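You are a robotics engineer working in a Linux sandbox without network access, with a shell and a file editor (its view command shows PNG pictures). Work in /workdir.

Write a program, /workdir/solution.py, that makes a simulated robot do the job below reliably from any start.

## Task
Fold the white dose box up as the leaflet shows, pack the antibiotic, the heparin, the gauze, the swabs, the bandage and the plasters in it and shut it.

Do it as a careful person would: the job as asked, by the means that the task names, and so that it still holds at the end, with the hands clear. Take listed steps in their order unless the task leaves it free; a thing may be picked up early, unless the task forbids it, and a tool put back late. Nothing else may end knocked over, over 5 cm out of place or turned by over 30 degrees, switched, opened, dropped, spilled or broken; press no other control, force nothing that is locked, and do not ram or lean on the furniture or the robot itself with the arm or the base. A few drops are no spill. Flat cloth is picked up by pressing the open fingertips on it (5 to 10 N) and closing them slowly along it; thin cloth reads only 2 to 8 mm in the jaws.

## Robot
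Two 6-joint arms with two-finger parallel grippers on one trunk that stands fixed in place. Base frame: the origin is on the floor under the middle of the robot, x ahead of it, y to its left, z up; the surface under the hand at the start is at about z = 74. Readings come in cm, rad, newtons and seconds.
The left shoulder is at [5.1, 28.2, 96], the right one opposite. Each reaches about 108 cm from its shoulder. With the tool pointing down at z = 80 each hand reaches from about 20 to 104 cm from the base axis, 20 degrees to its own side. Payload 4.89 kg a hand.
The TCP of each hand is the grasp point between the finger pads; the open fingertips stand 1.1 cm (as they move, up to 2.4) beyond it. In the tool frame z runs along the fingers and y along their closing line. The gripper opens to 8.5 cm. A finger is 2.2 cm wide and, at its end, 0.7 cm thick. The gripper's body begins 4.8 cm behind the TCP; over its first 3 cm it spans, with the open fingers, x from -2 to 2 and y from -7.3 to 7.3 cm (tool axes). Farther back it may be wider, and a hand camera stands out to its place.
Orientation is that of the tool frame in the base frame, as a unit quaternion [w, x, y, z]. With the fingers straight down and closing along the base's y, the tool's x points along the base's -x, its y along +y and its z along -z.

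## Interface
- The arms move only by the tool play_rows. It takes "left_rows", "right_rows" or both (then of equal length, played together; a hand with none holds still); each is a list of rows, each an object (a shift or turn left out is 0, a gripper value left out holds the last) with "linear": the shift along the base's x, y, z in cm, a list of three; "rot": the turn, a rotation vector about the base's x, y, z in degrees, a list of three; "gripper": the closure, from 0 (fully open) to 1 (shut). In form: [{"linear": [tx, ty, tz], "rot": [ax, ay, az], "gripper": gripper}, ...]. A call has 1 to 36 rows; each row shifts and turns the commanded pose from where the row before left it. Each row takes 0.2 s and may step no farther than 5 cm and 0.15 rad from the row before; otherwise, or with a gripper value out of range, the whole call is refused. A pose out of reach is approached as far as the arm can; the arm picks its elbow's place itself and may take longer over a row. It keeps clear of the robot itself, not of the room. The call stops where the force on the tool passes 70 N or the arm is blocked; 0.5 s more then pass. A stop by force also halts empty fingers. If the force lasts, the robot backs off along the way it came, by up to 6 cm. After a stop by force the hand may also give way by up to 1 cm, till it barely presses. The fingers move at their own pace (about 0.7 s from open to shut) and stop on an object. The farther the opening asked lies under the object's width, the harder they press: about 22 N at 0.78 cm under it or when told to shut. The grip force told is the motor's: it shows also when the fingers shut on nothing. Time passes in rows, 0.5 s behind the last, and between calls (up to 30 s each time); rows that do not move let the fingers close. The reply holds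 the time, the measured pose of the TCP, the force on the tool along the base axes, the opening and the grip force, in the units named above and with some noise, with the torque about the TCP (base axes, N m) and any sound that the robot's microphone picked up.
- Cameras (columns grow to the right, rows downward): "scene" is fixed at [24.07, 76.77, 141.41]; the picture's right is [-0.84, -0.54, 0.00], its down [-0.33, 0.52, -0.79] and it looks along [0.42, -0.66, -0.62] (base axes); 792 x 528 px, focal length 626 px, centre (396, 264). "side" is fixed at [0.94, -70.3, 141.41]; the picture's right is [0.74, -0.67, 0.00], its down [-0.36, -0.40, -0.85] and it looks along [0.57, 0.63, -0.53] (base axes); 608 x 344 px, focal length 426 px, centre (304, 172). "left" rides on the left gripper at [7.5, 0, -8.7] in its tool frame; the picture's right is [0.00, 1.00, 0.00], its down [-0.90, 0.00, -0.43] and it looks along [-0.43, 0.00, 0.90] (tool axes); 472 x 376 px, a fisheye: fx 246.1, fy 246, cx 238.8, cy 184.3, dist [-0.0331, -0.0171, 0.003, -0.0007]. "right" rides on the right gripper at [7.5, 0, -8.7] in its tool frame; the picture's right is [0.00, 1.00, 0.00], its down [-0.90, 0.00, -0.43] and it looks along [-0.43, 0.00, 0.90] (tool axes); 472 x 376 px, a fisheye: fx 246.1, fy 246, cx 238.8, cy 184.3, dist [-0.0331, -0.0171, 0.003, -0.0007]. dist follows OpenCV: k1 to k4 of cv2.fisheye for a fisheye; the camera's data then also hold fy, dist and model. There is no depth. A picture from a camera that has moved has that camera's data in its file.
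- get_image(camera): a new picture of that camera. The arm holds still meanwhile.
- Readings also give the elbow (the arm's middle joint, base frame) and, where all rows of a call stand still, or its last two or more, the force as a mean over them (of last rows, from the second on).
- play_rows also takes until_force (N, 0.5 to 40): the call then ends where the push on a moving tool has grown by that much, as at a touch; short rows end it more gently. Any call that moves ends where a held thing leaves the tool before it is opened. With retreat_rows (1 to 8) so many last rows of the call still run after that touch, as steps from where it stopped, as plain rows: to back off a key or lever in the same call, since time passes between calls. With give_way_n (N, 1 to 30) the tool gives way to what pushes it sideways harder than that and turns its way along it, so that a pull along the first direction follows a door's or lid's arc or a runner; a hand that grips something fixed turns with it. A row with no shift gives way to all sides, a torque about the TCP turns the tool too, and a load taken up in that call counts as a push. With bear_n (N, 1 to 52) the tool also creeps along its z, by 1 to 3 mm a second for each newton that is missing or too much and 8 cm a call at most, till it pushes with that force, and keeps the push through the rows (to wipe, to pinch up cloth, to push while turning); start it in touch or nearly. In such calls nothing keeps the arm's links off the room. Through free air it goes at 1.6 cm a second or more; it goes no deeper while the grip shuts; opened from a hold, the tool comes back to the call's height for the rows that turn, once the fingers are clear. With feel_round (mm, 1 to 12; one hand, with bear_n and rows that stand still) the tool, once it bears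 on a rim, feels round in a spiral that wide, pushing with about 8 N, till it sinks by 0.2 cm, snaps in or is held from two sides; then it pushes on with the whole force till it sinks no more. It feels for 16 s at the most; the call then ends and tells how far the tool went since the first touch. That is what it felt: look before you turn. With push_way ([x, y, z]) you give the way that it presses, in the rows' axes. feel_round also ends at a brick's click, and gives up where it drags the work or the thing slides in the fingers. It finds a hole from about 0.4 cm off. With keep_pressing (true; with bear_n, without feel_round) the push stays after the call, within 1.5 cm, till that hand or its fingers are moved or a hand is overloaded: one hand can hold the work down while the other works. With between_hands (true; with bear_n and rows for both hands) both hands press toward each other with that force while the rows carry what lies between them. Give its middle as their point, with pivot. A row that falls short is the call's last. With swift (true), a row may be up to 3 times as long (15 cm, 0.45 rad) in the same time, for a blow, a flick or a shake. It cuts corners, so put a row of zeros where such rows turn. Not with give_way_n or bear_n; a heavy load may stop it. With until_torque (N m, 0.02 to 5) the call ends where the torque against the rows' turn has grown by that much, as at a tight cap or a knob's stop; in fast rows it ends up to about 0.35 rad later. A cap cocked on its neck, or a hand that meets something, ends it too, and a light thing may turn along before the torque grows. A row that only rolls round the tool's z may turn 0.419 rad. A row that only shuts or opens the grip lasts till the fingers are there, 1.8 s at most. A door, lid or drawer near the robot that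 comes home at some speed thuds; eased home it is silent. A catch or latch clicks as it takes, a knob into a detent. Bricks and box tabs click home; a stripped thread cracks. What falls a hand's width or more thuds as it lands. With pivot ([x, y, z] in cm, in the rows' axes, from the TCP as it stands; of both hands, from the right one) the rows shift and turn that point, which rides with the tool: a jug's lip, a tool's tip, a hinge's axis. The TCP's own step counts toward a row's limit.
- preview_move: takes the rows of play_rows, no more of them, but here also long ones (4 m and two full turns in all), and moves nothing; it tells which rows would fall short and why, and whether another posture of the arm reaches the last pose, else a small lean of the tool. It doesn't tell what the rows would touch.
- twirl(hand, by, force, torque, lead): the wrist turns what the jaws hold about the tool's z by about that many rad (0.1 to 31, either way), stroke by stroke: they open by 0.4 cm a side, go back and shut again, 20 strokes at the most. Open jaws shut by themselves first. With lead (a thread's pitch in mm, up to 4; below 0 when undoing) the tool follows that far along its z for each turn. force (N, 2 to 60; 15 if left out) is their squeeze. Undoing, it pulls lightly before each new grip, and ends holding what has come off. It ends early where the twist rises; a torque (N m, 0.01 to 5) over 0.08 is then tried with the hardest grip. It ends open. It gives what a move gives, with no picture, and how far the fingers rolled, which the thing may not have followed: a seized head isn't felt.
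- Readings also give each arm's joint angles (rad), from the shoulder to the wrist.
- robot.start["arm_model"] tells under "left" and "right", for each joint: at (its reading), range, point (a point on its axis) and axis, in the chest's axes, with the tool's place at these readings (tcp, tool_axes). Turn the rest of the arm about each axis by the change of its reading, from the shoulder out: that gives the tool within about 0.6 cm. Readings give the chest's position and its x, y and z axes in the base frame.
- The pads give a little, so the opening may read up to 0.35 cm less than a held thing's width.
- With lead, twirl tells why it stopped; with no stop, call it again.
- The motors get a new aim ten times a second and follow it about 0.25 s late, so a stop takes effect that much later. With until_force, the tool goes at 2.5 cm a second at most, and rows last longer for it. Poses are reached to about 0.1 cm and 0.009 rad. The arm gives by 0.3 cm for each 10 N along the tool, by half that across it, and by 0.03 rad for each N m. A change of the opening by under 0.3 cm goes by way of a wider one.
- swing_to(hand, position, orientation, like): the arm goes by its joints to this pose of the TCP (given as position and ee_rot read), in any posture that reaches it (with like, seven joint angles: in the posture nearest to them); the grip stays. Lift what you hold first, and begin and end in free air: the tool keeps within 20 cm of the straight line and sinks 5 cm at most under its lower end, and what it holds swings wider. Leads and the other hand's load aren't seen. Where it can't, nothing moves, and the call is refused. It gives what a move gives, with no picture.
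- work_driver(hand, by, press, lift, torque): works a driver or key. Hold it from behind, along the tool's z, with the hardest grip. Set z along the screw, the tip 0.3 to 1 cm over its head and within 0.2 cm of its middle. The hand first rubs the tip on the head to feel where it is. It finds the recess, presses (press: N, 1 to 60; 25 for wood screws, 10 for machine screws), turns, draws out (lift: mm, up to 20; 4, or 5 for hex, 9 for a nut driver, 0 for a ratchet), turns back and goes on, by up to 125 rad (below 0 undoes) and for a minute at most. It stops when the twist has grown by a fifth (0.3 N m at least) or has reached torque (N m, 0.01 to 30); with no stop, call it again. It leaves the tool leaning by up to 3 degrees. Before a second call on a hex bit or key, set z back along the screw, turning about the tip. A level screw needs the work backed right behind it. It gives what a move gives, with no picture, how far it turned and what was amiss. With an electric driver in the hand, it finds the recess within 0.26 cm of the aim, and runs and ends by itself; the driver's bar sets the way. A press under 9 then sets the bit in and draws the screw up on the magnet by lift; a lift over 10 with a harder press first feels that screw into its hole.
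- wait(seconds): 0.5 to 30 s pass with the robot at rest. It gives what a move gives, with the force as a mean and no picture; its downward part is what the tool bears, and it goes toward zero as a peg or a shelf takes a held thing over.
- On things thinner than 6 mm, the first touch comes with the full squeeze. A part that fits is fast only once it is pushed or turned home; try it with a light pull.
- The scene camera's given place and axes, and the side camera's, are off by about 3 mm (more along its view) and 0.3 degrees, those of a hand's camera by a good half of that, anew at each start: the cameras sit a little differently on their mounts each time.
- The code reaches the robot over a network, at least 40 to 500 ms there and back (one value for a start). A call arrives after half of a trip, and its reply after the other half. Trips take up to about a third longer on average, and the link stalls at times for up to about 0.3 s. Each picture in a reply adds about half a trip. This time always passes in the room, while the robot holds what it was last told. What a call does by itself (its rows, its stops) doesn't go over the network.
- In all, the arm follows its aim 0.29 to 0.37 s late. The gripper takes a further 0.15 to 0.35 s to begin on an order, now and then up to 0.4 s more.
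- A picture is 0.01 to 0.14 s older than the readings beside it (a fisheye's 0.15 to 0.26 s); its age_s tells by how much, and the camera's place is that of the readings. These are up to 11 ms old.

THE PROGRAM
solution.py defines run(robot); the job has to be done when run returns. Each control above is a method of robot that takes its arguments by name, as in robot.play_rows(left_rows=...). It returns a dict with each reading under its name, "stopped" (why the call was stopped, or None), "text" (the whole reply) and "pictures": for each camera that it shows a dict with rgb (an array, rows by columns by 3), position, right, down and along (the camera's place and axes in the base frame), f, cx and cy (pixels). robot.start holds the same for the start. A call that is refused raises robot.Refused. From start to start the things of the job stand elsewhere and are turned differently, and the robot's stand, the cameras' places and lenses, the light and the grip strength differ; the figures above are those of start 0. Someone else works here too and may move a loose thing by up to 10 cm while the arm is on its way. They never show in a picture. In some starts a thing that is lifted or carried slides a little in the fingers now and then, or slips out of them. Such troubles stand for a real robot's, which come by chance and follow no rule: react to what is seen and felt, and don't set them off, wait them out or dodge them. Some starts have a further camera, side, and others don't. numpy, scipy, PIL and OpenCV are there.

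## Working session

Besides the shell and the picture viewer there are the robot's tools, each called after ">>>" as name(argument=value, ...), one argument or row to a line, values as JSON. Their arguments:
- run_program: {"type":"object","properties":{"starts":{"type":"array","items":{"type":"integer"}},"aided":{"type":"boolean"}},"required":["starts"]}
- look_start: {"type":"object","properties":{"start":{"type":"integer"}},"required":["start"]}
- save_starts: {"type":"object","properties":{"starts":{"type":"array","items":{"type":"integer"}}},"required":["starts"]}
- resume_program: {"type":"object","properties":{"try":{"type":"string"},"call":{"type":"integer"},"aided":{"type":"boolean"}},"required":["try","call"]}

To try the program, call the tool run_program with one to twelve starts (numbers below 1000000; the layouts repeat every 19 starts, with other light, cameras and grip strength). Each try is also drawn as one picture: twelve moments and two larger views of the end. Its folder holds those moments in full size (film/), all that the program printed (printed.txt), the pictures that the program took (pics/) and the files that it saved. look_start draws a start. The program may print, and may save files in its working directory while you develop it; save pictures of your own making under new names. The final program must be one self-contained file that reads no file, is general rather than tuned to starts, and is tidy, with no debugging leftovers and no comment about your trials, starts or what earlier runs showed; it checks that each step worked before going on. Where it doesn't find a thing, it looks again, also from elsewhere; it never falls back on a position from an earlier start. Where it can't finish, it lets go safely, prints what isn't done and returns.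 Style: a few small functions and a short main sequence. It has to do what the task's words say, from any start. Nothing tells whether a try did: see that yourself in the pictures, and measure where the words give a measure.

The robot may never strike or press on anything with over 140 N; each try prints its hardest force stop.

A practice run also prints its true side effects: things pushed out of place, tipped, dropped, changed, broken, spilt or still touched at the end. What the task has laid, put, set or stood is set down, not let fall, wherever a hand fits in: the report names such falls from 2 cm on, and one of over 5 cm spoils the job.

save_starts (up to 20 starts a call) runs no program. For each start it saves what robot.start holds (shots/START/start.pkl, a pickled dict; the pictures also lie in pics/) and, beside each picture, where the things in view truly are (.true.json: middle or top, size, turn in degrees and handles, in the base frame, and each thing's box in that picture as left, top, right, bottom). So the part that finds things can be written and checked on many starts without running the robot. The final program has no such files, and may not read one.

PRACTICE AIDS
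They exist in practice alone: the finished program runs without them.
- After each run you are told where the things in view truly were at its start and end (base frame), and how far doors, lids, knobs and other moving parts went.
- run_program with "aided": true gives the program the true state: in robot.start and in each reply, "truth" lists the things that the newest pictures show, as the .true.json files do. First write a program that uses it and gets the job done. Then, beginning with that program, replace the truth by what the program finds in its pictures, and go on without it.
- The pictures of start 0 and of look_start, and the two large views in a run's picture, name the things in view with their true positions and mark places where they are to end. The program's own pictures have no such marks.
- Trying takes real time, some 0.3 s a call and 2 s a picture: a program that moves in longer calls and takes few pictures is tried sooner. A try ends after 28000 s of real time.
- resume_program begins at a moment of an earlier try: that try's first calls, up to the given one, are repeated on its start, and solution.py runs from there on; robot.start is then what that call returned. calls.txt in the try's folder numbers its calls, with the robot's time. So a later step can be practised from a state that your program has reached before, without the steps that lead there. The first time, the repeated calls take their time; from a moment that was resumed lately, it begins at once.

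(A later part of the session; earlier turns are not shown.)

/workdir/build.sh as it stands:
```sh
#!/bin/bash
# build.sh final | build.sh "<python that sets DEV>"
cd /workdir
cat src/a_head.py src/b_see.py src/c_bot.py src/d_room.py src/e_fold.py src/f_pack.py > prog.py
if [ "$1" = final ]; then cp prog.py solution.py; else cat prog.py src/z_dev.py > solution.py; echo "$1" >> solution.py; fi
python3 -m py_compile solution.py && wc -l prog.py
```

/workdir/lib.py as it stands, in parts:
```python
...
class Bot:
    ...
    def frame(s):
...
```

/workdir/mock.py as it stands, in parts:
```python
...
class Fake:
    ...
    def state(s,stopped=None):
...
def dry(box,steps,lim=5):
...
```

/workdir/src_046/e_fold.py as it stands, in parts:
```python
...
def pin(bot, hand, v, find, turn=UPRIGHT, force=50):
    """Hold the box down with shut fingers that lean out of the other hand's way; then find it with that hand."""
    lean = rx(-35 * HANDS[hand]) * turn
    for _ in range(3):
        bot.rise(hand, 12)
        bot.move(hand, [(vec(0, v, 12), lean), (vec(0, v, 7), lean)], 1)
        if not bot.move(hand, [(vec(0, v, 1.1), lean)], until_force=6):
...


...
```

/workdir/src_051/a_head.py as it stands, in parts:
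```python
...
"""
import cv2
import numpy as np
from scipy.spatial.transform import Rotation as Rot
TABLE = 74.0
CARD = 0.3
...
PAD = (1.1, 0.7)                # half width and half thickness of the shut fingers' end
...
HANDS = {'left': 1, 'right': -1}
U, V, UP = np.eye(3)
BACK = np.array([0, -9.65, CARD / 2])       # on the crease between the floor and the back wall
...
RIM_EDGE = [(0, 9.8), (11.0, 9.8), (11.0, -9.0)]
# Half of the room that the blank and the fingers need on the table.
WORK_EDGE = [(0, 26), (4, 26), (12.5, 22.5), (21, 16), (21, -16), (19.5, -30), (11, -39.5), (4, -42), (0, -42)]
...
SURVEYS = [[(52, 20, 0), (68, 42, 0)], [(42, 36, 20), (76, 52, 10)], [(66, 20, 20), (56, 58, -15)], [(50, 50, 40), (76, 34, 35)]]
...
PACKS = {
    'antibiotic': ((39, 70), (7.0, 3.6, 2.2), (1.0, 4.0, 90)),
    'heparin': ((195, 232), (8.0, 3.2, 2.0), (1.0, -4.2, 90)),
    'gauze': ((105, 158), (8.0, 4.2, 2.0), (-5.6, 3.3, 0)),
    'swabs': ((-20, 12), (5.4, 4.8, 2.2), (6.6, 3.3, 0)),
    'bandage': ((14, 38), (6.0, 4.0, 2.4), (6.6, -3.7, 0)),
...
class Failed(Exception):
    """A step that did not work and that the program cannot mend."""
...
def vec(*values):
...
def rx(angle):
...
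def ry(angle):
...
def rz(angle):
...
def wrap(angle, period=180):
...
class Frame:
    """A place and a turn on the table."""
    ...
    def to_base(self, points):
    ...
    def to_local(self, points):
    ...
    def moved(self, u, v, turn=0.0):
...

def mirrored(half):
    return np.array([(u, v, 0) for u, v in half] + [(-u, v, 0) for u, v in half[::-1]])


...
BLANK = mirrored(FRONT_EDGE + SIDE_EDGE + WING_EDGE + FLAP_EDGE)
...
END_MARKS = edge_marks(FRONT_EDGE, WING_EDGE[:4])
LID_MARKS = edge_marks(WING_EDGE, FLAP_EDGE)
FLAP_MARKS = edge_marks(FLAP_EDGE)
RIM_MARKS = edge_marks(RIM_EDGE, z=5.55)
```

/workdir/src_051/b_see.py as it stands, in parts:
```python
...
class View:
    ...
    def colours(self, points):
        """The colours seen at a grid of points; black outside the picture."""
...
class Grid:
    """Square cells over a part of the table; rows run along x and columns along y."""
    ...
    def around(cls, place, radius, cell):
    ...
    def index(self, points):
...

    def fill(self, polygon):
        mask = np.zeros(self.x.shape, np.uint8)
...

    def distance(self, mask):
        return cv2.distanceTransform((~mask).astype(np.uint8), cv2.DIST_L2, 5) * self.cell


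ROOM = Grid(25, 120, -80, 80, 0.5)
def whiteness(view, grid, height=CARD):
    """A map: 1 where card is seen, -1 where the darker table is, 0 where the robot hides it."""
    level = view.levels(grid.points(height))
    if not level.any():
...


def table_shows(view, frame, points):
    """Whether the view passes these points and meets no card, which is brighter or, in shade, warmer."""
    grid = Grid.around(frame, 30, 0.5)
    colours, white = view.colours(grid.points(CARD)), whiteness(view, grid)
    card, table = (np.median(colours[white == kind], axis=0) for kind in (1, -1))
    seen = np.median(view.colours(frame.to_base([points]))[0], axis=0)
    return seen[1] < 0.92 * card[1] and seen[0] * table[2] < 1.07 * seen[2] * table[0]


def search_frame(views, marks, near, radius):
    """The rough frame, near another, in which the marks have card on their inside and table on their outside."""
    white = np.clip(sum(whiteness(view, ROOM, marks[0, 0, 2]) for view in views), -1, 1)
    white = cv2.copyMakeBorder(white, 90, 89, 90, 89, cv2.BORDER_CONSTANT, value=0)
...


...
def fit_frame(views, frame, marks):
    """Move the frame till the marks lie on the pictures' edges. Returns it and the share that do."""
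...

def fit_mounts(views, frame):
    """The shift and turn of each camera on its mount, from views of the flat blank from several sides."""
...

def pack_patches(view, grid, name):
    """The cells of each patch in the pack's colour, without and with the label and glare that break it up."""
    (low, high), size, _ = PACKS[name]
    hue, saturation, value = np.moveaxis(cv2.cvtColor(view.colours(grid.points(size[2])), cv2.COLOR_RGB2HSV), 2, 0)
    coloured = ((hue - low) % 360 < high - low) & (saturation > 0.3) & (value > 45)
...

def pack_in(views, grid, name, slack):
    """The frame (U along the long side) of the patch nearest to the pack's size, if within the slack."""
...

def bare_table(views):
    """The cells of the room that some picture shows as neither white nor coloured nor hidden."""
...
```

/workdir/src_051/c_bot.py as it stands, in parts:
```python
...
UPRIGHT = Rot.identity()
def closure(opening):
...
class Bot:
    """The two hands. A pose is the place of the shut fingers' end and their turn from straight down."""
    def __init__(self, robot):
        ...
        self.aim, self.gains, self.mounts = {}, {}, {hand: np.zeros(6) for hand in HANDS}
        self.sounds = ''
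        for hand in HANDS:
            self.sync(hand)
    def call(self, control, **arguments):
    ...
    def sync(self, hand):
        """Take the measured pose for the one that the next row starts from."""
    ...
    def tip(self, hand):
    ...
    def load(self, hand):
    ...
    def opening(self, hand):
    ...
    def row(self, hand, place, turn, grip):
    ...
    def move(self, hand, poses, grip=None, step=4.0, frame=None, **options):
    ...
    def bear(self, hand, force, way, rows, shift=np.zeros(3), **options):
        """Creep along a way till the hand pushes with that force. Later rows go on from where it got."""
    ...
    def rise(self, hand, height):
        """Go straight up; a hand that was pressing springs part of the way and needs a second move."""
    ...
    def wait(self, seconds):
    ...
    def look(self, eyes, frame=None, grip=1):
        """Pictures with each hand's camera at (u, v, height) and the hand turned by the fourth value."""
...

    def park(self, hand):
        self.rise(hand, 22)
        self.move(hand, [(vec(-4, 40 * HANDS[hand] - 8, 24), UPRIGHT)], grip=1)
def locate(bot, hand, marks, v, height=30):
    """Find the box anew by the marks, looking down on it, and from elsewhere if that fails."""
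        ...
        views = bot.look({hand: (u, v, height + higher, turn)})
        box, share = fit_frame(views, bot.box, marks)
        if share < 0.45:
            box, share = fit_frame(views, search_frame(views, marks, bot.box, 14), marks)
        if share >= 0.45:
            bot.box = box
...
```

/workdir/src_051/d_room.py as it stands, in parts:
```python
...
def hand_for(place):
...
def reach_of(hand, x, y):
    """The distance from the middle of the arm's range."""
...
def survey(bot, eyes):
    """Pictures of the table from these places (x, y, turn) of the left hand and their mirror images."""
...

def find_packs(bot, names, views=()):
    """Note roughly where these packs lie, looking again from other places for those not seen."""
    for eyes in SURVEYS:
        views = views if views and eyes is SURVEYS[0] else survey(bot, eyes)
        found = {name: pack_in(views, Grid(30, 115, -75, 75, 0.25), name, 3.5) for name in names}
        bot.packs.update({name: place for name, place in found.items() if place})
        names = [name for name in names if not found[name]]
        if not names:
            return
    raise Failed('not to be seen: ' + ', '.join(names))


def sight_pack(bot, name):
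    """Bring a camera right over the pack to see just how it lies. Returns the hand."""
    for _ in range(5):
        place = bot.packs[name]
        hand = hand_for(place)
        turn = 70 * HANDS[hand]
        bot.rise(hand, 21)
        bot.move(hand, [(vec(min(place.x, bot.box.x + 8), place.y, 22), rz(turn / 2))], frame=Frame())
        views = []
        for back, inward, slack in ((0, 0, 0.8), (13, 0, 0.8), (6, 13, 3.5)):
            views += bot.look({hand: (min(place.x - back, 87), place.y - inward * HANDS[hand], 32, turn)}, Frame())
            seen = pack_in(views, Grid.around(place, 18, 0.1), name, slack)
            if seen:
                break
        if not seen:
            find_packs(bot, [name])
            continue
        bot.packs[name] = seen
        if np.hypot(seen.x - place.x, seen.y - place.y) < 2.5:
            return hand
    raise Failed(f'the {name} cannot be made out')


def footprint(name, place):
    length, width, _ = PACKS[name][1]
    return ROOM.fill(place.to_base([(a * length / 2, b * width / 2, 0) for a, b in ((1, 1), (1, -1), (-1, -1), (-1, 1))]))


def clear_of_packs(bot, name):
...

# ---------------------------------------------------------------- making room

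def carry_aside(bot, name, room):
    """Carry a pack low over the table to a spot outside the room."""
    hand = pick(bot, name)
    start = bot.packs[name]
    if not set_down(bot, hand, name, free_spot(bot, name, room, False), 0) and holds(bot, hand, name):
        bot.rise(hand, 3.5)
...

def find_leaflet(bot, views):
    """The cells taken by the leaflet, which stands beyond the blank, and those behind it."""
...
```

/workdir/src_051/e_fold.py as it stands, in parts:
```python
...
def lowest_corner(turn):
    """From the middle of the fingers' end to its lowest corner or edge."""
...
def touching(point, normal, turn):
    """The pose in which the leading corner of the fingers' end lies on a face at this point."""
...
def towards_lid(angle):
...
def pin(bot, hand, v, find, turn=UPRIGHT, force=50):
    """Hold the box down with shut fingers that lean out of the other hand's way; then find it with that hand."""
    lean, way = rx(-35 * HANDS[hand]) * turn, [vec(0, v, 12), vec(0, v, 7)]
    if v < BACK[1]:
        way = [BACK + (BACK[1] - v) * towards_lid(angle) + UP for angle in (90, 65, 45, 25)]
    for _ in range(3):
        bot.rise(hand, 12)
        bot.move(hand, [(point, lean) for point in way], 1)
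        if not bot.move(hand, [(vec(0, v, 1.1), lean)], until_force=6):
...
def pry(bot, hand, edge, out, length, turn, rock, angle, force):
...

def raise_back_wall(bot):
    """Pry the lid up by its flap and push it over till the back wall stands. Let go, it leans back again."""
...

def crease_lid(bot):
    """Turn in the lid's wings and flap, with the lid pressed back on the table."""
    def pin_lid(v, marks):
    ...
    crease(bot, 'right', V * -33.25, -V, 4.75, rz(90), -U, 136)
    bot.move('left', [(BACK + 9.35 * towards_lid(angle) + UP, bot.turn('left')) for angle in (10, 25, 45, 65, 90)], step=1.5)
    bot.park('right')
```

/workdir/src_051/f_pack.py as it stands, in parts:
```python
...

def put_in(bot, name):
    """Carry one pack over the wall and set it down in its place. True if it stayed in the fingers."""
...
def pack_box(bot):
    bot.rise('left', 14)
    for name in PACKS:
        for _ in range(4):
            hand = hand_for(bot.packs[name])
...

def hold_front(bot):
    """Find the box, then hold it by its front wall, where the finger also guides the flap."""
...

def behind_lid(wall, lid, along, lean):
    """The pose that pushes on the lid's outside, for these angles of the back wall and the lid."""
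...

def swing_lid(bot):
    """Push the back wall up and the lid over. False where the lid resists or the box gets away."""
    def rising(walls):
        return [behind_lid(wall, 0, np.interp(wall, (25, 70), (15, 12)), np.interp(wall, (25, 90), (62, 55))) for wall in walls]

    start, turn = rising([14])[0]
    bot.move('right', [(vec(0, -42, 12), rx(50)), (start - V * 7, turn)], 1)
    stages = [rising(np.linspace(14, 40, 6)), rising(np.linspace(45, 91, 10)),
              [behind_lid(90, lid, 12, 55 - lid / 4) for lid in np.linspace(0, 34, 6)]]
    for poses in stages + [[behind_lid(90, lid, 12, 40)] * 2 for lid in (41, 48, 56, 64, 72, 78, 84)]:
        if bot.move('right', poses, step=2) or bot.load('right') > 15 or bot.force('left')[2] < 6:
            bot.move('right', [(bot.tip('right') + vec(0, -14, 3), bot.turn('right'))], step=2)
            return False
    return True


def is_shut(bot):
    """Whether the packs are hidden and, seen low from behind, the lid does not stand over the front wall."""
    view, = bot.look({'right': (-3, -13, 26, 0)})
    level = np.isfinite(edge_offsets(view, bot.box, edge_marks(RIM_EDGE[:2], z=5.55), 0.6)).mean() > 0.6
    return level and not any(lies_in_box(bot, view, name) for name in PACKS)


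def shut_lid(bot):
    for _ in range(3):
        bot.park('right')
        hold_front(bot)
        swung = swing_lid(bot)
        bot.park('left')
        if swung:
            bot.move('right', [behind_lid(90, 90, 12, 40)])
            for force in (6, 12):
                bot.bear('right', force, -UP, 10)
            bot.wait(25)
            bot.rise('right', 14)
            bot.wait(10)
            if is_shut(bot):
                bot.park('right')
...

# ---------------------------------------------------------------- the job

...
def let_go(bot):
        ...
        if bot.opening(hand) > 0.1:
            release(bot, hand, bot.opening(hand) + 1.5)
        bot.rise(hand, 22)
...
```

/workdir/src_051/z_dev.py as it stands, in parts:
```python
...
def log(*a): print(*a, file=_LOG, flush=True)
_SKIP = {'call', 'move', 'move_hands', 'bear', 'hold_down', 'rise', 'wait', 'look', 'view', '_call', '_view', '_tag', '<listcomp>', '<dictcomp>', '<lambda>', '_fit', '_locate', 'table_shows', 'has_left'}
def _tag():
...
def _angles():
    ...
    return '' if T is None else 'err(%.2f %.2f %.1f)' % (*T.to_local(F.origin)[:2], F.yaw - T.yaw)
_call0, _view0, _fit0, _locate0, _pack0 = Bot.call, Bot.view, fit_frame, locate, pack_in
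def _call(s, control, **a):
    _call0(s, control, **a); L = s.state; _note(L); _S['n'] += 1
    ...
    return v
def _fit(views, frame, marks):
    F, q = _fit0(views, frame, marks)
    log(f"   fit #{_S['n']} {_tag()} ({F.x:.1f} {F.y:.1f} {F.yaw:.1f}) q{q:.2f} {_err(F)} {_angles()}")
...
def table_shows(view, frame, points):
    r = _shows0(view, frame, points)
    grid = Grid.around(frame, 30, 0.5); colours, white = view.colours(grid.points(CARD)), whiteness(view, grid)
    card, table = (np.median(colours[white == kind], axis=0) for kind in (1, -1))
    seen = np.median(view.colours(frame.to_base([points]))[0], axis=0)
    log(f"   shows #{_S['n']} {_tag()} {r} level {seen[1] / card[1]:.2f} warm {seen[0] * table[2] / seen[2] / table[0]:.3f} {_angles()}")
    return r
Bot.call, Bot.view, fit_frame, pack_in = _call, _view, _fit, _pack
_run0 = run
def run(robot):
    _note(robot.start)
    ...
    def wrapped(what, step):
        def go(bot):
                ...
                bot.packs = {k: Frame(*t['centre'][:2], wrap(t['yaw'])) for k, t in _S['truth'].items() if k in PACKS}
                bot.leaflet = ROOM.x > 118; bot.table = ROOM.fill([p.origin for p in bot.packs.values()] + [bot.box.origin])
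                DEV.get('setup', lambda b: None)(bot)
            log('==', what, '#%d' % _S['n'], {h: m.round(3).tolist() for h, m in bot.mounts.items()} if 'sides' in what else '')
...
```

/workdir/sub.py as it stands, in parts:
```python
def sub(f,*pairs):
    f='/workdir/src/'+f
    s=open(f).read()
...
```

```bash
cd /workdir && python3 - <<'E'
from sub import sub
import re
def cut(f,a,b,new):
    p='/workdir/src/'+f; s=open(p).read(); i=s.index(a); j=s.index(b,i) if b else len(s); open(p,'w').write(s[:i]+new+s[j:])

sub('a_head.py',
("""# Half of the room that""","""# The line on which card stands up once the box is folded and its lid lies open.
WALLS = [(-11.15, -9.4, 0), (-11.15, 9.4, 0), (11.15, 9.4, 0), (11.15, -9.4, 0), (-11.15, -9.4, 0),
         (-10.75, -33.3, 0), (10.75, -33.3, 0), (11.15, -9.4, 0)]
# Half of the room that"""),
("(1.0, 4.0, 90)","(1.0, -4.8, 90)"),("(1.0, -4.2, 90)","(1.0, 3.4, 90)"))

cut('b_see.py','    def fill(self','    def distance','''    def outline(self, points):
        return [np.round((np.asarray(points)[:, :2] - self.corner)[:, ::-1] / self.cell * 16).astype(np.int32)]

    def fill(self, polygon):
        return cv2.fillPoly(np.zeros(self.x.shape, np.uint8), self.outline(polygon), 1, shift=4) > 0

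    def trace(self, line):
        return cv2.polylines(np.zeros(self.x.shape, np.uint8), self.outline(line), False, 1, shift=4) > 0

''')
cut('b_see.py','def table_shows','def search_frame','''def table_shows(view, frame, points):
    """Whether the view passes these points and meets no card, which is brighter or, in shade, warmer."""
    grid = Grid.around(frame, 35, 0.5)
    card = view.colours(grid.points(CARD))[(whiteness(view, grid) > 0) & grid.fill(frame.to_base(BLANK * (0.6, 0.85, 0)))]
    if not len(card):
        return False
    shaded, bright = np.percentile(card[:, 1], (20, 95))
    card, seen = np.median(card[card[:, 1] <= shaded], axis=0), np.median(view.colours(frame.to_base([points]))[0], axis=0)
    return seen[1] < 0.55 * bright or (seen[1] < 0.88 * bright and seen[0] * card[2] < 0.95 * seen[2] * card[0])


''')
sub('b_see.py',
("def fit_mounts(views, frame):",'''def find_frame(views, near, marks):
    """The fit from the last known frame, unless one from somewhere around it is clearly better."""
    starts = [near.moved(u, v) for u in range(-9, 10, 3) for v in range(-9, 10, 3)] + [search_frame(views, marks, near, 14)]
    kept, best = fit_frame(views, near, marks), max((fit_frame(views, start, marks) for start in starts), key=lambda fit: fit[1])
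    return best if best[1] > kept[1] + 0.08 else kept


def fit_mounts(views, frame):'''),
("def pack_patches(view, grid, name):","def pack_patches(view, grid, name, height):"),
("    (low, high), size, _ = PACKS[name]\n","    low, high = PACKS[name][0]\n"),
("grid.points(size[2])","grid.points(height)"))
cut('b_see.py','def pack_in','def bare_table','''def pack_in(views, grid, name, rough):
    """The frame (U along the long side) of the patch nearest to the pack's size; a rough one may lie on its side."""
    length, width, thickness = PACKS[name][1]
    best = (3.5 if rough else 0.8, None)
    for view, (across, height, doubt) in product(views, [(width, thickness, 0), (thickness, width, 0.3)][:1 + rough]):
        for points in pack_patches(view, grid, name, height):
            centre, sides, yaw = cv2.minAreaRect(points)
            flank = vec(*(view.eye[:2] - centre), 0) * height / (view.eye[2] - TABLE)
            sides = sides - np.abs(rz(-yaw).apply(flank)[:2])
            misfit = np.abs(np.sort(sides) - (across, length)).max() + np.linalg.norm(flank) / 3 + doubt
            if misfit < best[0]:
                best = (misfit, Frame(*(centre - flank[:2] / 2), wrap(yaw + 90 * (sides[0] < sides[1]))))
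    return best[1]


''')
sub('a_head.py',("import cv2\n","from itertools import product\n\nimport cv2\n"))
sub('c_bot.py',
("""        box, share = fit_frame(views, bot.box, marks)
        if share < 0.45:
            box, share = fit_frame(views, search_frame(views, marks, bot.box, 14), marks)
        if share >= 0.45:""","""        box, share = find_frame(views, bot.box, marks)
        if share > 0.55:"""),
("self.sounds = ''\n        for","self.sounds, self.folded = '', False\n        for"),
("""    def park(self, hand):
""","""    def make_way(self, hand):
        \"\"\"Park the other hand if it is over the box.\"\"\"
        for other in HANDS.keys() - {hand}:
            if (self.tip(other)[1] + 8) * HANDS[other] < 30:
                self.park(other)

    def park(self, hand):
"""))

cut('d_room.py','def find_packs','# ---------------------------------------------------------------- making room','''def find_packs(bot, names, views=()):
    """Note roughly where these packs lie, looking again from other places for those not seen."""
    for eyes in SURVEYS:
        views = views if views and eyes is SURVEYS[0] else survey(bot, eyes)
        found = {name: pack_in(views, Grid(30, 115, -75, 75, 0.25), name, True) for name in names}
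        bot.packs.update({name: place for name, place in found.items() if place})
        names = [name for name in names if not found[name]]
        if not names:
            return
    raise Failed('not to be seen: ' + ', '.join(names))


def sight_pack(bot, name):
    """Bring a camera right over the pack to see just how it lies. Returns the hand."""
    for _ in range(5):
        place = bot.packs[name]
        hand = hand_for(place)
        turn = 70 * HANDS[hand]
        bot.make_way(hand)
        bot.rise(hand, 21)
        bot.move(hand, [(vec(min(place.x, bot.box.x + 8), place.y, 22), rz(turn / 2))], frame=Frame())
        views = []
        for back, inward, rough in ((0, 0, False), (13, 0, False), (6, 13, True)):
            views += bot.look({hand: (min(place.x - back, 87), place.y - inward * HANDS[hand], 32, turn)}, Frame())
            seen = pack_in(views, Grid.around(place, 18, 0.1), name, rough)
            if seen:
                break
        if not seen:
            find_packs(bot, [name])
            continue
        bot.packs[name] = seen
        if apart(seen, place) < 2.5:
            return hand
    raise Failed(f'the {name} cannot be made out')


def footprint(name, place):
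    length, width, _ = PACKS[name][1]
    return ROOM.fill(place.to_base([(a * length / 2, b * width / 2, 0) for a, b in ((1, 1), (1, -1), (-1, -1), (-1, 1))]))


def clear_of_packs(bot, name):
    """A map of the distance to the nearest other pack."""
    return ROOM.distance(np.any([footprint(other, place) for other, place in bot.packs.items() if other != name], axis=0))


def clear_of_walls(bot):
    return ROOM.distance(ROOM.trace(bot.box.to_base(WALLS)) & bot.folded)


def grippable(bot, name, x, y, margin):
    """Where the pack, turned as it is, would be within reach, clear of the leaflet and open to the fingers."""
    place, walls = bot.packs[name], clear_of_walls(bot)
    spots, across = np.stack([x, y], axis=-1), place.turn.apply(V)[:2] * (PACKS[name][1][1] / 2 + 1.2)
    room = np.minimum(clear_of_packs(bot, name), walls - 0.5)
    return ((reach_of(hand_for(place), x, y) < 89 - 3 * margin)
            & (ROOM.distance(bot.leaflet)[ROOM.index(spots)] > 10.5 + margin) & (walls[ROOM.index(spots)] > 2)
            & (np.minimum(room[ROOM.index(spots + across)], room[ROOM.index(spots - across)]) > 1.2 + margin))


def free_spot(bot, name, room, sliding):
    """The nearest new spot outside the room where the pack is easy to grip; if it slides, by a clear path."""
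    start = bot.packs[name]
    side, others = HANDS[hand_for(start)], clear_of_packs(bot, name)
    beyond = np.maximum(0, ROOM.y * side - (ROOM.y[bot.table] * side).max())
    cost = np.hypot(ROOM.x - start.x, ROOM.y - start.y) + 2 * beyond
    good = ((ROOM.distance(room) > 5) & (others > 6) & grippable(bot, name, ROOM.x, ROOM.y, 1.5)
            & (ROOM.x >= ROOM.x[bot.table].min()) & (beyond < 7) & (ROOM.y * side > 0) & (cost > 2))
    blocked = np.minimum(np.minimum(others, ROOM.distance(room)) + 1.5, ROOM.distance(bot.leaflet))
    for x, y in np.c_[ROOM.x[good], ROOM.y[good]][np.argsort(cost[good])]:
        way = blocked[ROOM.index(np.linspace((start.x, start.y), (x, y), 20))]
        if not sliding or way.min() >= min(5, way[0] - 0.3):
            return Frame(x, y, start.yaw)
    raise Failed(f'there is no free spot for the {name}')


def home_of(bot, name):
    return bot.box.moved(*PACKS[name][2])


def draw(bot, hand, name, spot, lean, above, force):
    """Slide a pack to the spot with a fingertip on its top, feeling for that from so far above."""
    start = bot.packs[name]
    shift, begin = spot.origin - start.origin, vec(start.x, start.y, PACKS[name][1][2]) - lowest_corner(lean)
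    bot.move(hand, [(begin + UP * above + lean.apply(UP * 13), lean), (begin + UP * above, lean)], 1, frame=Frame())
    if bot.move(hand, [(begin - UP * 0.6, lean)], frame=Frame(), until_force=3):
        bot.bear(hand, force, -UP, 4)
        bot.bear(hand, force, -UP, min(36, int(np.linalg.norm(shift)) + 2), bot.box.turn.inv().apply(shift))
        bot.packs[name] = Frame(spot.x, spot.y, start.yaw)
    bot.rise(hand, 4 + above)
    bot.move(hand, [(bot.tip(hand) + bot.turn(hand).apply(UP * (17 - above)), bot.turn(hand))])


def slide(bot, hand, name):
    """Draw a pack that cannot be gripped where it lies to a better spot; in the box, to its own place."""
    start, card = bot.packs[name], ROOM.fill(bot.box.to_base(WALLS if bot.folded else BLANK))
    if bot.folded and card[ROOM.index(start.origin)]:
        spot = home_of(bot, name) if bot.box.to_local(start.origin)[1] > BACK[1] else bot.box.moved(0, -22)
    else:
        spot = free_spot(bot, name, card, True)
    if clear_of_walls(bot)[ROOM.index(start.origin)] > 10:
        draw(bot, hand, name, spot, rx(-15 * HANDS[hand]) * ry(-25), 1.2, 7)
    else:
        heading = np.degrees(np.arctan2(spot.y - start.y, spot.x - start.x))
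        draw(bot, hand, name, spot, rz(heading) * ry(18) * rz(wrap(heading - 90) - heading), 6.5, 4)
        locate(bot, hand, RIM_MARKS, 0)


def holds(bot, hand, name):
    return bot.state[hand + '_grasp_force'] > 2.5 and np.abs(bot.opening(hand) - vec(*PACKS[name][1][1:])).min() < 0.6


def release(bot, hand):
    bot.move(hand, [(bot.tip(hand), bot.turn(hand))] * 2, closure(bot.opening(hand) + 1.1))
    bot.rise(hand, 21)


def grip(bot, hand, name):
    """Grip the pack lightly, across its width or, if it lies on its side, its thickness, and lift it a little."""
    place, (_, width, thickness) = bot.packs[name], PACKS[name][1]
    bot.move(hand, [(UP * 14, UPRIGHT), (UP * 8.5, UPRIGHT)], closure(width + 1.6), frame=place)
    bot.move(hand, [(UP * 0.25, UPRIGHT)], frame=place, until_force=4)
    low = UP * max(0.25, bot.tip(hand)[2])
    for across in (width, thickness) if low[2] < 1.7 else ():
        bot.move(hand, [(low, UPRIGHT)] * 4, closure(across - 0.4), frame=place)
        if holds(bot, hand, name):
            bot.move(hand, [(UP * 3.5, UPRIGHT)], step=1.5, frame=place)
            break
    if not holds(bot, hand, name):
        bot.move(hand, [(bot.tip(hand), bot.turn(hand))] * 2, closure(width + 1.6))
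        bot.rise(hand, 21)
    return holds(bot, hand, name)


def pick(bot, name):
    """Take the pack up. Returns the hand, or None for one at its place in the box that the fingers cannot get at."""
    misses = 0
    for _ in range(12):
        hand = sight_pack(bot, name)
        place = bot.packs[name]
        if misses < 2 and grippable(bot, name, place.x, place.y, 0):
            if grip(bot, hand, name):
                return hand
            misses += 1
        elif bot.folded and apart(place, home_of(bot, name)) < 1.3:
            return None
        else:
            slide(bot, hand, name)
            misses = 0
    raise Failed(f'the {name} cannot be gripped')


def set_down(bot, hand, name, place):
    """Lower the held pack till it bears and let go, unless it has met something high."""
    touched = bot.move(hand, [(-UP * 0.7, UPRIGHT)], step=0.45, frame=place, until_force=3)
    if touched and holds(bot, hand, name) and bot.tip(hand)[2] < 3.2:
        release(bot, hand)


def carry(bot, hand, name, stops, height):
    """Carry the held pack by way of these frames and set it down at the last; if that fails, where it was."""
    start = bot.packs[name]
    for way in ([start, *stops], [*stops[::-1], start]):
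        if holds(bot, hand, name):
            bot.move(hand, [(vec(stop.x, stop.y, height), stop.turn) for stop in way], step=3, frame=Frame())
        if holds(bot, hand, name):
            set_down(bot, hand, name, way[-1])
    if holds(bot, hand, name):
        raise Failed(f'the {name} cannot be set down')
    bot.packs[name] = Frame(*bot.box.to_base(bot.tip(hand))[:2], stops[-1].yaw)
    bot.rise(hand, 21)


''')
cut('d_room.py','def carry_aside','def find_leaflet','')
sub('d_room.py',("            carry_aside(bot, name, room)\n","            hand = pick(bot, name)\n            carry(bot, hand, name, [free_spot(bot, name, room, False)], 3.5)\n"))
sub('a_head.py',("def mirrored(half):","def apart(one, other):\n    return np.hypot(one.x - other.x, one.y - other.y)\n\n\ndef mirrored(half):"))

cut('e_fold.py','def raise_back_wall','def crease_lid','''def behind_lid(wall, lid, lean):
    """The pose that pushes on the lid's outside, for these angles of the back wall and the lid."""
    normal = towards_lid(wall + lid - 90)
    return touching(BACK + 5.3 * towards_lid(wall) + 12 * towards_lid(wall + lid) + CARD / 2 * normal, normal, rx(lean))


def lift_lid(bot, end, force):
    """Pry the lid up by its end, so far behind the middle of the box, and push it on till the back wall stands."""
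    def under(angle, deeper, lean):
        return BACK + (radius - deeper) * towards_lid(angle) - rx(lean).apply(V * PAD[0]), rx(lean) * turn

    bot.move('right', [(vec(0, -end - 2, 18), rz(90))])
    pry(bot, 'right', -V * end, -V, 20, rz(90), -U, 47, force)
    radius, turn = np.hypot(*(bot.tip('right') + V * PAD[0] - BACK)[1:]), bot.turn('right')
    for key in ((8.5, 0.15, 20), (8.5, 0.5, 36), (8.7, 1.6, 48)):
        bot.move('right', [under(*key)], step=1.5)
    keys = ((16, 1.6, 54), (23, 1.4, 58), (32, 1.4, 60), (40, 1.6, 60), (52, radius - 19, 58))
    bot.move('right', [under(*key) for key in keys] + [behind_lid(wall, 0, 56) for wall in (66, 75, 83, 91)], step=1.2)


def raise_back_wall(bot):
    """Stand the back wall up to break its crease. It does not stay, so the lid is laid back out of the way."""
    for force in (10, 12, 14, 16, 12):
        lift_lid(bot, 38, force)
        bot.wait(2)
        bot.move('right', [behind_lid(wall, 0, 56) for wall in (78, 66, 54)]
                 + [(BACK + 36 * towards_lid(36), rx(50)), (vec(0, -44, 20), rz(45))], step=3)
        if has_left(bot, 'right', vec(0, -34.5, CARD), U * 5):
            break
        locate(bot, 'right', LID_MARKS, -24)
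    else:
        raise Failed('the back wall does not come up')
    bot.move('right', [(vec(0, -26, 20), UPRIGHT)] + [(BACK + 14 * towards_lid(angle) + UP / 2, UPRIGHT)
                                                     for angle in (50, 35, 20, 10, 0)], step=2)
    bot.bear('right', 5, -UP, 10)
    bot.wait(3)
    bot.rise('right', 12)


''')
sub('e_fold.py',
("""    lean, way = rx(-35 * HANDS[hand]) * turn, [vec(0, v, 12), vec(0, v, 7)]
    if v < BACK[1]:
        way = [BACK + (BACK[1] - v) * towards_lid(angle) + UP for angle in (90, 65, 45, 25)]
""","""    lean = rx(-35 * HANDS[hand]) * turn
"""),
("[(point, lean) for point in way], 1)","[(vec(0, v, 12), lean), (vec(0, v, 7), lean)], 1)"),
("with the lid pressed back on the table","with the lid held on the table"),
("""    bot.move('left', [(BACK + 9.35 * towards_lid(angle) + UP, bot.turn('left')) for angle in (10, 25, 45, 65, 90)], step=1.5)
    bot.park('right')""","""    bot.rise('left', 14)
    bot.park('right')
    bot.folded = True"""))

cut('f_pack.py','def put_in','def hold_front','''def put_in(bot, hand, name):
    """Carry the held pack low over the wall, along a lane of its own, and set it down in its place."""
    start, home = bot.packs[name], home_of(bot, name)
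    home = Frame(home.x, home.y, start.yaw + wrap(home.yaw - start.yaw))
    lane = bot.box.moved(PACKS[name][2][0], np.clip(bot.box.to_local(start.origin)[1], -14, 14))
    stops = [Frame(min(start.x, bot.box.x + 7), start.y, start.yaw), Frame(lane.x, lane.y, home.yaw), home]
    carry(bot, hand, name, stops, 7.5 if start.y > bot.box.y else 9)


def seen_in_box(bot, view, name):
    place = pack_in([view], Grid.around(bot.box, 16, 0.1), name, True)
    return place if place and np.all(np.abs(bot.box.to_local(place.origin)[:2]) < (10, 8.5)) else None


def pack_box(bot):
    locate(bot, 'left', RIM_MARKS, 0)
    for name in PACKS:
        for _ in range(5):
            hand = pick(bot, name)
            if not hand:
                break
            put_in(bot, hand, name)
            bot.make_way(hand)
            seen, home = seen_in_box(bot, locate(bot, hand, RIM_MARKS, 0, 34), name), home_of(bot, name)
            bot.packs[name] = seen or bot.packs[name]
            if seen and apart(seen, home) < 1.3 and abs(wrap(seen.yaw - home.yaw)) < 20:
                break
        else:
            raise Failed(f'the {name} does not get into the box')


''')
cut('f_pack.py','def behind_lid','def is_shut','''def swing_lid(bot):
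    """Push the upright lid over till it lies level. False where it resists or the box gets away."""
    stages = [[behind_lid(90, lid, 55 - lid / 4) for lid in np.linspace(0, 34, 6)]]
    for poses in stages + [[behind_lid(90, lid, 40)] * 2 for lid in (41, 48, 56, 64, 72, 78, 84)]:
        if bot.move('right', poses, step=2) or bot.load('right') > 15 or bot.force('left')[2] < 6:
            bot.move('right', [(bot.tip('right') + vec(0, -14, 3), bot.turn('right'))], step=2)
            return False
    return True


def press_lid(bot):
    """Press the lid home and give the creases time to set. False if the finger meets no lid."""
    touched = bot.move('right', [behind_lid(90, 98, 40)], step=0.3, until_force=5)
    if touched:
        bot.bear('right', 12, -UP, 10)
        bot.wait(25)
    bot.rise('right', 14)
    return touched


''')
cut('f_pack.py','def shut_lid','# ---------------------------------------------------------------- the job','''def shut_lid(bot):
    for force in (7, 9, 11, 9):
        bot.park('right')
        hold_front(bot)
        lift_lid(bot, 33.4, force)
        swung = swing_lid(bot)
        bot.park('left')
        if swung and press_lid(bot) and is_shut(bot):
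            bot.park('right')
            return
    raise Failed('the lid does not stay shut')


''')
sub('f_pack.py',("any(lies_in_box(bot, view, name)","any(seen_in_box(bot, view, name)"),
('''    """Whether the packs are hidden and, seen low from behind, the lid does not stand over the front wall."""
''','''    """Whether, after a while, the packs are hidden and the lid does not stand over the front wall."""
    bot.wait(10)
'''),
("release(bot, hand, bot.opening(hand) + 1.5)","release(bot, hand)"))
sub('z_dev.py',
("def _fit(views, frame, marks):\n    F, q = _fit0(views, frame, marks)","def _fit(views, frame, marks):\n    F, q = _fit0(views, frame, marks)"),
("Bot.call, Bot.view, fit_frame, locate, pack_in\n","Bot.call, Bot.view, find_frame, locate, pack_in\n"),
("Bot.call, Bot.view, fit_frame, pack_in = _call","Bot.call, Bot.view, find_frame, pack_in = _call"),
("""    grid = Grid.around(frame, 30, 0.5); colours, white = view.colours(grid.points(CARD)), whiteness(view, grid)
    card, table = (np.median(colours[white == kind], axis=0) for kind in (1, -1))
    seen = np.median(view.colours(frame.to_base([points]))[0], axis=0)
    log(f"   shows #{_S['n']} {_tag()} {r} level {seen[1] / card[1]:.2f} warm {seen[0] * table[2] / seen[2] / table[0]:.3f} {_angles()}")""",
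"""    log(f"   shows #{_S['n']} {_tag()} {r} {_angles()}")"""),
("_run0 = run\n","""_hands0, _rng = Bot.move_hands, np.random.default_rng()
def _hands(s, poses, grip=None, step=4.0, frame=None, **o):
    f = sys._getframe(2)
    if f.f_code.co_name == 'carry' and DEV.get('slip') and s.folded and f.f_locals['name'] in DEV['slip']:
        hand = f.f_locals['hand']; name = f.f_locals['name']; at = DEV['slip'].pop(name)
        at = _rng.uniform(*at) if isinstance(at, tuple) else at
        path = s.path(hand, poses[hand], step, frame); vs = np.array([s.box.to_local(p)[1] for p, _ in path]) * HANDS[hand]
        k = int(np.argmax(vs <= at * HANDS[hand])) if (vs <= at * HANDS[hand]).any() else len(path) - 1
        (p0, r0), (p1, r1) = path[k - 1], path[k]; w = np.clip((vs[k - 1] - at * HANDS[hand]) / (vs[k - 1] - vs[k] + 1e-9), 0, 1)
        path = path[:k] + [(p0 + (p1 - p0) * w, r1)]
        for first in range(0, len(path), 36): s.call('play_rows', **{hand + '_rows': [s.row(hand, *q, None) for q in path[first:first + 36]]})
        s.call('play_rows', **{hand + '_rows': [s.row(hand, *path[-1], closure(s.opening(hand) + 0.9))] * 3}); s.sync(hand)
        s.wait(1); s.view(hand); t = _S['new'].get(name)
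        log(f'   INJECTED {name} at v={at:.1f} ->', t and (s.box.to_local(t['centre']).round(1), 'yaw', round(wrap(t['yaw'] - s.box.yaw)), 'tilt', t.get('tilt')))
        return True
    return _hands0(s, poses, grip, step, frame, **o)
Bot.move_hands = _hands
_run0 = run
"""),
("'move_hands', 'bear'","'move_hands', '_hands', 'bear'"),
("                DEV.get('setup'","                bot.folded = first >= 8\n                DEV.get('setup'"))
E
./build.sh "DEV={}"; cat mock.py | head -70
cat > t12.py <<'E'
from vw import *
import re,time
rng=np.random.default_rng(0); bad=0;N=0
for run,s in [('051',s) for s in (8,10,9,11,12,13)]:
    L=open(f'runs/{run}_start{s}/log.txt').read()
    for m in re.finditer(r'fit #(\d+) locate:440 \((\S+) (\S+) (\S+)\) q(\S+)',L):
        v=V_(run,s,int(m[1])); F=Frame(*map(float,m.groups()[1:4]))
        for nm,mk in dict(END=END_MARKS,LID=LID_MARKS,LID2=LID_MARKS[LID_MARKS[:,0,0]<10.5],FLAP=FLAP_MARKS,RIM=RIM_MARKS).items():
            G,q=fit_frame([v],Frame(*v.d['box']),mk)
            if abs(q-float(m[5]))<0.006 and abs(G.x-F.x)<.07 and abs(G.y-F.y)<.07: break
        T=Frame(*v.d['true']) if v.d['true'] else G
        for pert in (0,1):
            t=time.time(); H,q2=find_frame([v],Frame(*v.d['box']).moved(*(rng.uniform(-5,5,3)*pert)),mk); N+=1
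            if apart(H,G)>0.3 or q2<0.65: print(s,m[1],nm,pert,'q %.2f -> %.2f'%(q,q2),T.to_local(H.origin)[:2].round(1),'t%.1f'%(time.time()-t))
print(N)
E
python3 t12.py
```

```text
1204 prog.py
"""offline dry run: reach and arm-arm clearance of the fold steps for a given box pose"""
import sys, numpy as np, kin
exec(open('prog.py').read())
class Fake:
    class Refused(Exception): pass
    def __init__(s):
        s.arm={h:kin.Arm(h) for h in HANDS}; s.o={h:0 for h in HANDS}; s.p={};s.R={}; s.rep={}; s.n=0; s.calls=0; s.held=0.27
        for h in HANDS:
            s.p[h]=vec(68,42*HANDS[h],106); s.R[h]=DOWN; kin.put(s.arm[h],(68,42*HANDS[h],0),vec(0,0,29.6),UPRIGHT)
        s.start=s.state()
    def state(s,stopped=None):
        d={'stopped':stopped,'text':'heard: click, click'}
        for h in HANDS:
            x,y,z,w=s.R[h].as_quat(); d.update({h+'_position':list(s.p[h]),h+'_ee_rot':[w,x,y,z],h+'_force':[0,2,1],h+'_opening':max(s.o[h],s.held),h+'_grasp_force':0})
        return d
    def tag(s):
        f=sys._getframe(2); out=[]
        while f and len(out)<3:
            if f.f_code.co_name not in('call','move','move_hands','bear','hold_down','<lambda>','go','<module>','<listcomp>'): out.append(f'{f.f_code.co_name}:{f.f_lineno}')
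            f=f.f_back
        return '<'.join(out)
    def play_rows(s,left_rows=None,right_rows=None,**kw):
        R={h:r for h,r in(('left',left_rows),('right',right_rows)) if r}; tag=s.tag(); s.calls+=1
        n=len(next(iter(R.values()))); assert all(len(r)==n<=36 for r in R.values()); s.n+=n+3
        for k in range(n):
            e=0
            for h,r in R.items():
                row=r[k]; d=vec(*row.get('linear',(0,0,0))); w=vec(*row.get('rot',(0,0,0)))
                assert np.linalg.norm(d)<=5 and np.radians(np.linalg.norm(w))<=0.15,(tag,d,w)
                if kw.get('push_way',[0,0,0])[2]==-0.95 : d=d+vec(0,1.1,-3.6)/n
                s.p[h]=s.p[h]+d; s.R[h]=Rot.from_rotvec(w,degrees=True)*s.R[h]
                if 'gripper' in row: s.o[h]=8.5*(1-row['gripper'])
                e=max(e,s.arm[h].ik(s.p[h],s.R[h].as_matrix()))
            if e>0.5 and not s.rep.get('first'): s.rep['first']=(0,(99,),(99,)); print('first miss',tag,list(R),{h:(s.p[h].round(),s.arm[h].q.round(2)) for h in R})
            if k%3==2 or k==n-1:
                c=kin.clearance(s.arm['left'].caps(s.o['left']),s.arm['right'].caps(s.o['right']))
                low=min(((P[:,2]-r).min()-74,N[(P[:,2]-r).argmin()]) for h in R for P,r,N in[kin.pts([x for x in s.arm[h].caps(s.o[h]) if x[0] not in('pad','foll')])])
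                old=s.rep.get(tag,(0,(99,),(99,))); s.rep[tag]=(max(old[0],e),min(old[1],c),min(old[2],low))
        return s.state('F' if 'until_force' in kw and('set_down' in tag or 'slide' in tag) else None)
    def wait(s,seconds): s.n+=5*seconds; return s.state()
Bot.view=lambda s,h:None
fit_frame=lambda v,f,m:(f,1)
_pry=pry
def pry(*a): _pry(*a); return True
holds=lambda *a:True
Bot.load=lambda s,h:30 if 'pin' in str(sys._getframe(1)) else 12 if 'hold_front' in str(sys._getframe(1)) else 2
table_shows=lambda *a:True
lies_in_box=lambda *a:"is_shut" not in str(sys._getframe(2))
edge_offsets=lambda *a:np.zeros(3)
pack_in=lambda v,g,name,s:BOT.packs[name]
def dry(box,steps,lim=5):
    global BOT
    r=Fake(); bot=BOT=Bot(r); bot.box=Frame(*box)
    bot.packs={n:Frame(*p) for n,p in zip(PACKS,[(50,35,80),(88,40,-85),(70,55,0),(50,-40,85),(88,-45,-85),(65,-58,30)])}
    for st in steps:
        try: st(bot)
        except Failed as e: print('failed',e)
    print(box,'time',r.n*0.2,'calls',r.calls)
    for t,(e,c,l) in r.rep.items():
        if e>0.15 or c[0]<lim or l[0]<1.5: print('  ',t,'REACH %.1f'%e if e>0.15 else '',*c,*(('LOW %.1f'%l[0],l[1]) if l[0]<1.5 else ()))
if __name__=='__main__':
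    def cal(bot):
        for height, turn in ((38, -80), (30, 0), (38, 80)): bot.look({'left': (-3, 9, height, turn), 'right': (-3, -25, height, turn)})
    for box in eval(sys.argv[1]):
        dry(box,[lambda b:[survey(b,e) for e in SURVEYS],cal,lambda b:drag_blank(b,b.box),lambda b:survey(b,SURVEYS[0])]+[s for _,s in STEPS[1:]],float(sys.argv[2]) if len(sys.argv)>2 else 5)
8 179 RIM 1 q 0.82 -> 0.76 [-0.  -3.6] t0.2
8 405 RIM 0 q 0.62 -> 0.90 [0.1 0. ] t0.2
8 405 RIM 1 q 0.62 -> 0.90 [0.1 0. ] t0.2
8 408 RIM 0 q 0.46 -> 0.82 [0.2 0. ] t0.2
8 408 RIM 1 q 0.46 -> 0.81 [0.2 0. ] t0.4
8 413 RIM 0 q 0.47 -> 0.78 [0.2 0. ] t0.3
8 413 RIM 1 q 0.47 -> 0.78 [0.2 0. ] t0.2
8 418 RIM 0 q 0.43 -> 0.79 [0.2 0. ] t0.2
8 418 RIM 1 q 0.43 -> 0.79 [0.2 0. ] t0.2
8 420 RIM 0 q 0.60 -> 0.74 [0.2 0. ] t0.2
8 420 RIM 1 q 0.60 -> 0.74 [0.2 0. ] t0.2
276
```

```bash
cd /workdir && python3 - <<'E'
from sub import sub
sub('b_see.py',("kept[1] + 0.08","kept[1] + 0.03"))
s=open('mock.py').read()
s=s.replace("fit_frame=lambda v,f,m:(f,1)","fit_frame=find_frame=lambda v,f,m:(f,1)").replace("""lies_in_box=lambda *a:"is_shut" not in str(sys._getframe(2))""","""seen_in_box=lambda b,v,n:None if "is_shut" in str(sys._getframe(2)) else home_of(b,n)""")
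s=s.replace("'slide' in tag)","'slide' in tag or 'press_lid' in tag)").replace("holds=lambda *a:True","holds=lambda b,h,n:b.state[h+'_opening']<PACKS[n][1][1]+0.1")
s=s.replace("    for st in steps:","    bot.leaflet=ROOM.x>118; bot.table=ROOM.x>45\n    for st in steps:")
open('mock.py','w').write(s)
E
./build.sh "DEV={}"; python3 t12.py | cut -c1-50 | head -12; cat > m3.py <<'E'
import mock
from mock import *
for box in ((71,7,-2),(62,-1,2),(66,13,3),(55,5,0)):
    dry(box,[fold_back_ears,raise_back_wall,crease_lid,pack_box,shut_lid],3.5)
E
python3 m3.py
```

```text
1204 prog.py
8 405 RIM 0 q 0.62 -> 0.90 [0.1 0. ] t0.2
8 405 RIM 1 q 0.62 -> 0.90 [0.1 0. ] t0.2
8 408 RIM 0 q 0.46 -> 0.82 [0.2 0. ] t0.2
8 408 RIM 1 q 0.46 -> 0.81 [0.2 0. ] t0.2
8 413 RIM 0 q 0.47 -> 0.78 [0.2 0. ] t0.2
8 413 RIM 1 q 0.47 -> 0.78 [0.2 0. ] t0.2
8 418 RIM 0 q 0.43 -> 0.79 [0.2 0. ] t0.2
8 418 RIM 1 q 0.43 -> 0.79 [0.2 0. ] t0.2
8 420 RIM 0 q 0.60 -> 0.74 [0.2 0. ] t0.2
8 420 RIM 1 q 0.60 -> 0.74 [0.2 0. ] t0.2
276
first miss rise:433<release:607<set_down:649 ['right'] {'right': (array([78., 10., 97.]), array([0.48, 1.24, 0.03, 1.26, 1.57, 0.51]))}
failed the front wall cannot be held
(71, 7, -2) time 384.6 calls 148
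   crease:851<crease_lid:1072<dry:57  2.6 coup cam
   crease:851<crease_lid:1074<dry:57  2.6 cam coup
   rise:433<release:607<set_down:649 REACH 1.0 18.6 coup coup
failed the front wall cannot be held
(62, -1, 2) time 385.8 calls 148
   crease:851<crease_lid:1072<dry:57  2.6 coup cam
   crease:851<crease_lid:1074<dry:57  2.6 cam coup
first miss rise:433<release:607<set_down:649 ['right'] {'right': (array([72., 17., 97.]), array([0.57, 1.24, 0.03, 1.26, 1.57, 0.52]))}
failed the front wall cannot be held
(66, 13, 3) time 384.0 calls 148
   crease:851<crease_lid:1072<dry:57  2.6 coup cam
   crease:851<crease_lid:1074<dry:57  2.6 cam coup
   rise:433<release:607<set_down:649 REACH 0.6 18.6 coup coup
failed the front wall cannot be held
(55, 5, 0) time 386.0 calls 148
   crease:851<crease_lid:1072<dry:57  2.6 coup cam
   crease:851<crease_lid:1074<dry:57  2.6 cam coup
```

```bash
cd /workdir && python3 - <<'E'
from sub import sub
sub('d_room.py',("closure(bot.opening(hand) + 1.1))\n    bot.rise(hand, 21)","closure(bot.opening(hand) + 1.1))\n    bot.rise(hand, 14)"),
("stops[-1].yaw)\n    bot.rise(hand, 21)","stops[-1].yaw)\n    bot.rise(hand, 14)"))
sub('z_dev.py',("                bot.leaflet = ROOM","                bot.packs = {k: bot.packs.get(k) or Frame(75, 42 if i < 3 else -42) for i, k in enumerate(PACKS)}\n                bot.leaflet = ROOM"))
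E
./build.sh "DEV={'first':6}"; grep -n "^==" runs/051_start10/log.txt | cut -c1-60
```

```text
1204 prog.py
1:== find the blank #0 
9:== make room #15 
33:== fold the sides up #47 {'left': [0.124, -0.021, -0.074,
63:== fold the front ears in #76 
87:== fold the front wall and roll it in #99 
127:== fold the back ears in #138 
149:== fold the back wall up #159 
170:== fold the wings and the flap in #179 
220:== pack the box #228 
324:== shut the lid #325 
```

>>> resume_program(
  try="051_start10",
  call=159,
  aided=true,
)

```text
start 10: the program ran to its end; ended at 967 s after 256 calls; force stops 0; side effects: none; picture: runs/053_start10/film.png
truly, at the start (base frame, cm): white dose box middle [75.5, 11.0, 74.1], turned -172.0 degrees; antibiotic middle [87.6, 37.6, 75.1], turned -130.0 degrees; white dose box inside top [75.5, 10.8, 74.3], turned -172.0 degrees; heparin middle [65.7, 42.4, 75.0], turned 109.0 degrees; gauze middle [89.8, 50.6, 75.0], turned -83.0 degrees; swabs middle [73.3, -41.8, 75.1], turned 171.0 degrees; bandage middle [89.1, -50.2, 75.2], turned -159.0 degrees; plasters middle [93.3, -35.6, 74.9], turned -121.0 degrees; white dose box right lid wing middle [66.3, -15.1, 74.1], turned to 0.0 degrees (shut 90.0, open 0.0); white dose box lid flap middle [80.5, -24.2, 74.1], turned to 0.0 degrees (shut 90.0, open 0.0); white dose box right back ear middle [63.6, -3.1, 74.1], turned to 0.0 degrees (shut 90.0, open 0.0); white dose box lid middle [78.9, -12.9, 74.1], turned to 0.0 degrees (shut 90.0, open 0.0); white dose box right front ear middle [60.1, 21.1, 74.1], turned to -0.0 degrees (shut 90.0, open 0.0); white dose box inner wall middle [72.9, 29.0, 74.1], turned to -0.0 degrees (shut 90.0, open 0.0);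 white dose box wall top middle [73.3, 26.1, 74.1], turned to -0.0 degrees (shut 90.0, open 0.0); white dose box front wall middle [73.7, 23.2, 74.1], turned to -0.0 degrees (shut 90.0, open 0.0)
truly, at the end (base frame, cm): white dose box middle [71.5, 7.2, 74.1], turned -178.0 degrees; antibiotic middle [72.9, 2.0, 75.4], turned -88.0 degrees; white dose box inside top [71.5, 7.0, 74.3], turned -178.0 degrees; heparin middle [72.6, 10.5, 75.3], turned 93.0 degrees; gauze middle [65.8, 10.1, 75.3], turned 2.0 degrees; swabs middle [77.9, 10.6, 75.4], turned -178.0 degrees; bandage middle [78.1, 3.9, 75.5], turned -178.0 degrees; plasters middle [65.9, 3.5, 75.2], turned -177.0 degrees; white dose box wall top middle [71.1, 16.5, 79.5], turned to 78.4 degrees (shut 90.0, open 0.0); white dose box front wall middle [71.1, 16.8, 76.8], turned to 89.6 degrees (shut 90.0, open 0.0); white dose box right front ear middle [62.9, 16.1, 76.8], turned to 89.6 degrees (shut 90.0, open 0.0); white dose box inner wall middle [71.1, 16.1, 77.0], turned to 100.6 degrees (shut 90.0, open 0.0); white dose box lid flap middle [71.1, 15.8, 76.6], turned to 88.0 degrees (shut 90.0, open 0.0); white dose box left front ear middle [79.3, 16.8, 76.8], turned to 89.6 degrees (shut 90.0, open 0.0); white dose box lid middle [71.5, 6.6, 79.1], turned to 92.2 degrees (shut 90.0, open 0.0); white dose box right lid wing middle [61.0, 6.5, 77.0], turned to 95.6 degrees (shut 90.0, open 0.0)
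truly, parts that move: white dose box right lid wing turns from 90 (shut) to 0 (open) degrees: 0 at the start, 0 to 166.7 on the way, 95.6 at the end; white dose box lid flap turns from 90 (shut) to 0 (open) degrees: 0 at the start, 0 to 139 on the way, 88 at the end; white dose box right back ear turns from 90 (shut) to 0 (open) degrees: 0 at the start, -10.8 to 162 on the way, 89.6 at the end; white dose box lid turns from 90 (shut) to 0 (open) degrees: 0 at the start, -2.8 to 92.2 on the way, 92.2 at the end; white dose box right front ear turns from 90 (shut) to 0 (open) degrees: -0 at the start, -10.9 to 161.3 on the way, 89.6 at the end; white dose box inner wall turns from 90 (shut) to 0 (open) degrees: -0 at the start, -0 to 123.9 on the way, 100.6 at the end; white dose box wall top turns from 90 (shut) to 0 (open) degrees: -0 at the start, -0 to 81.2 on the way, 78.4 at the end; white dose box front wall turns from 90 (shut) to 0 (open) degrees: -0 at the start, -0.1 to 90.6 on the way, 89.6 at the end
The box is folded, packed and shut.
```

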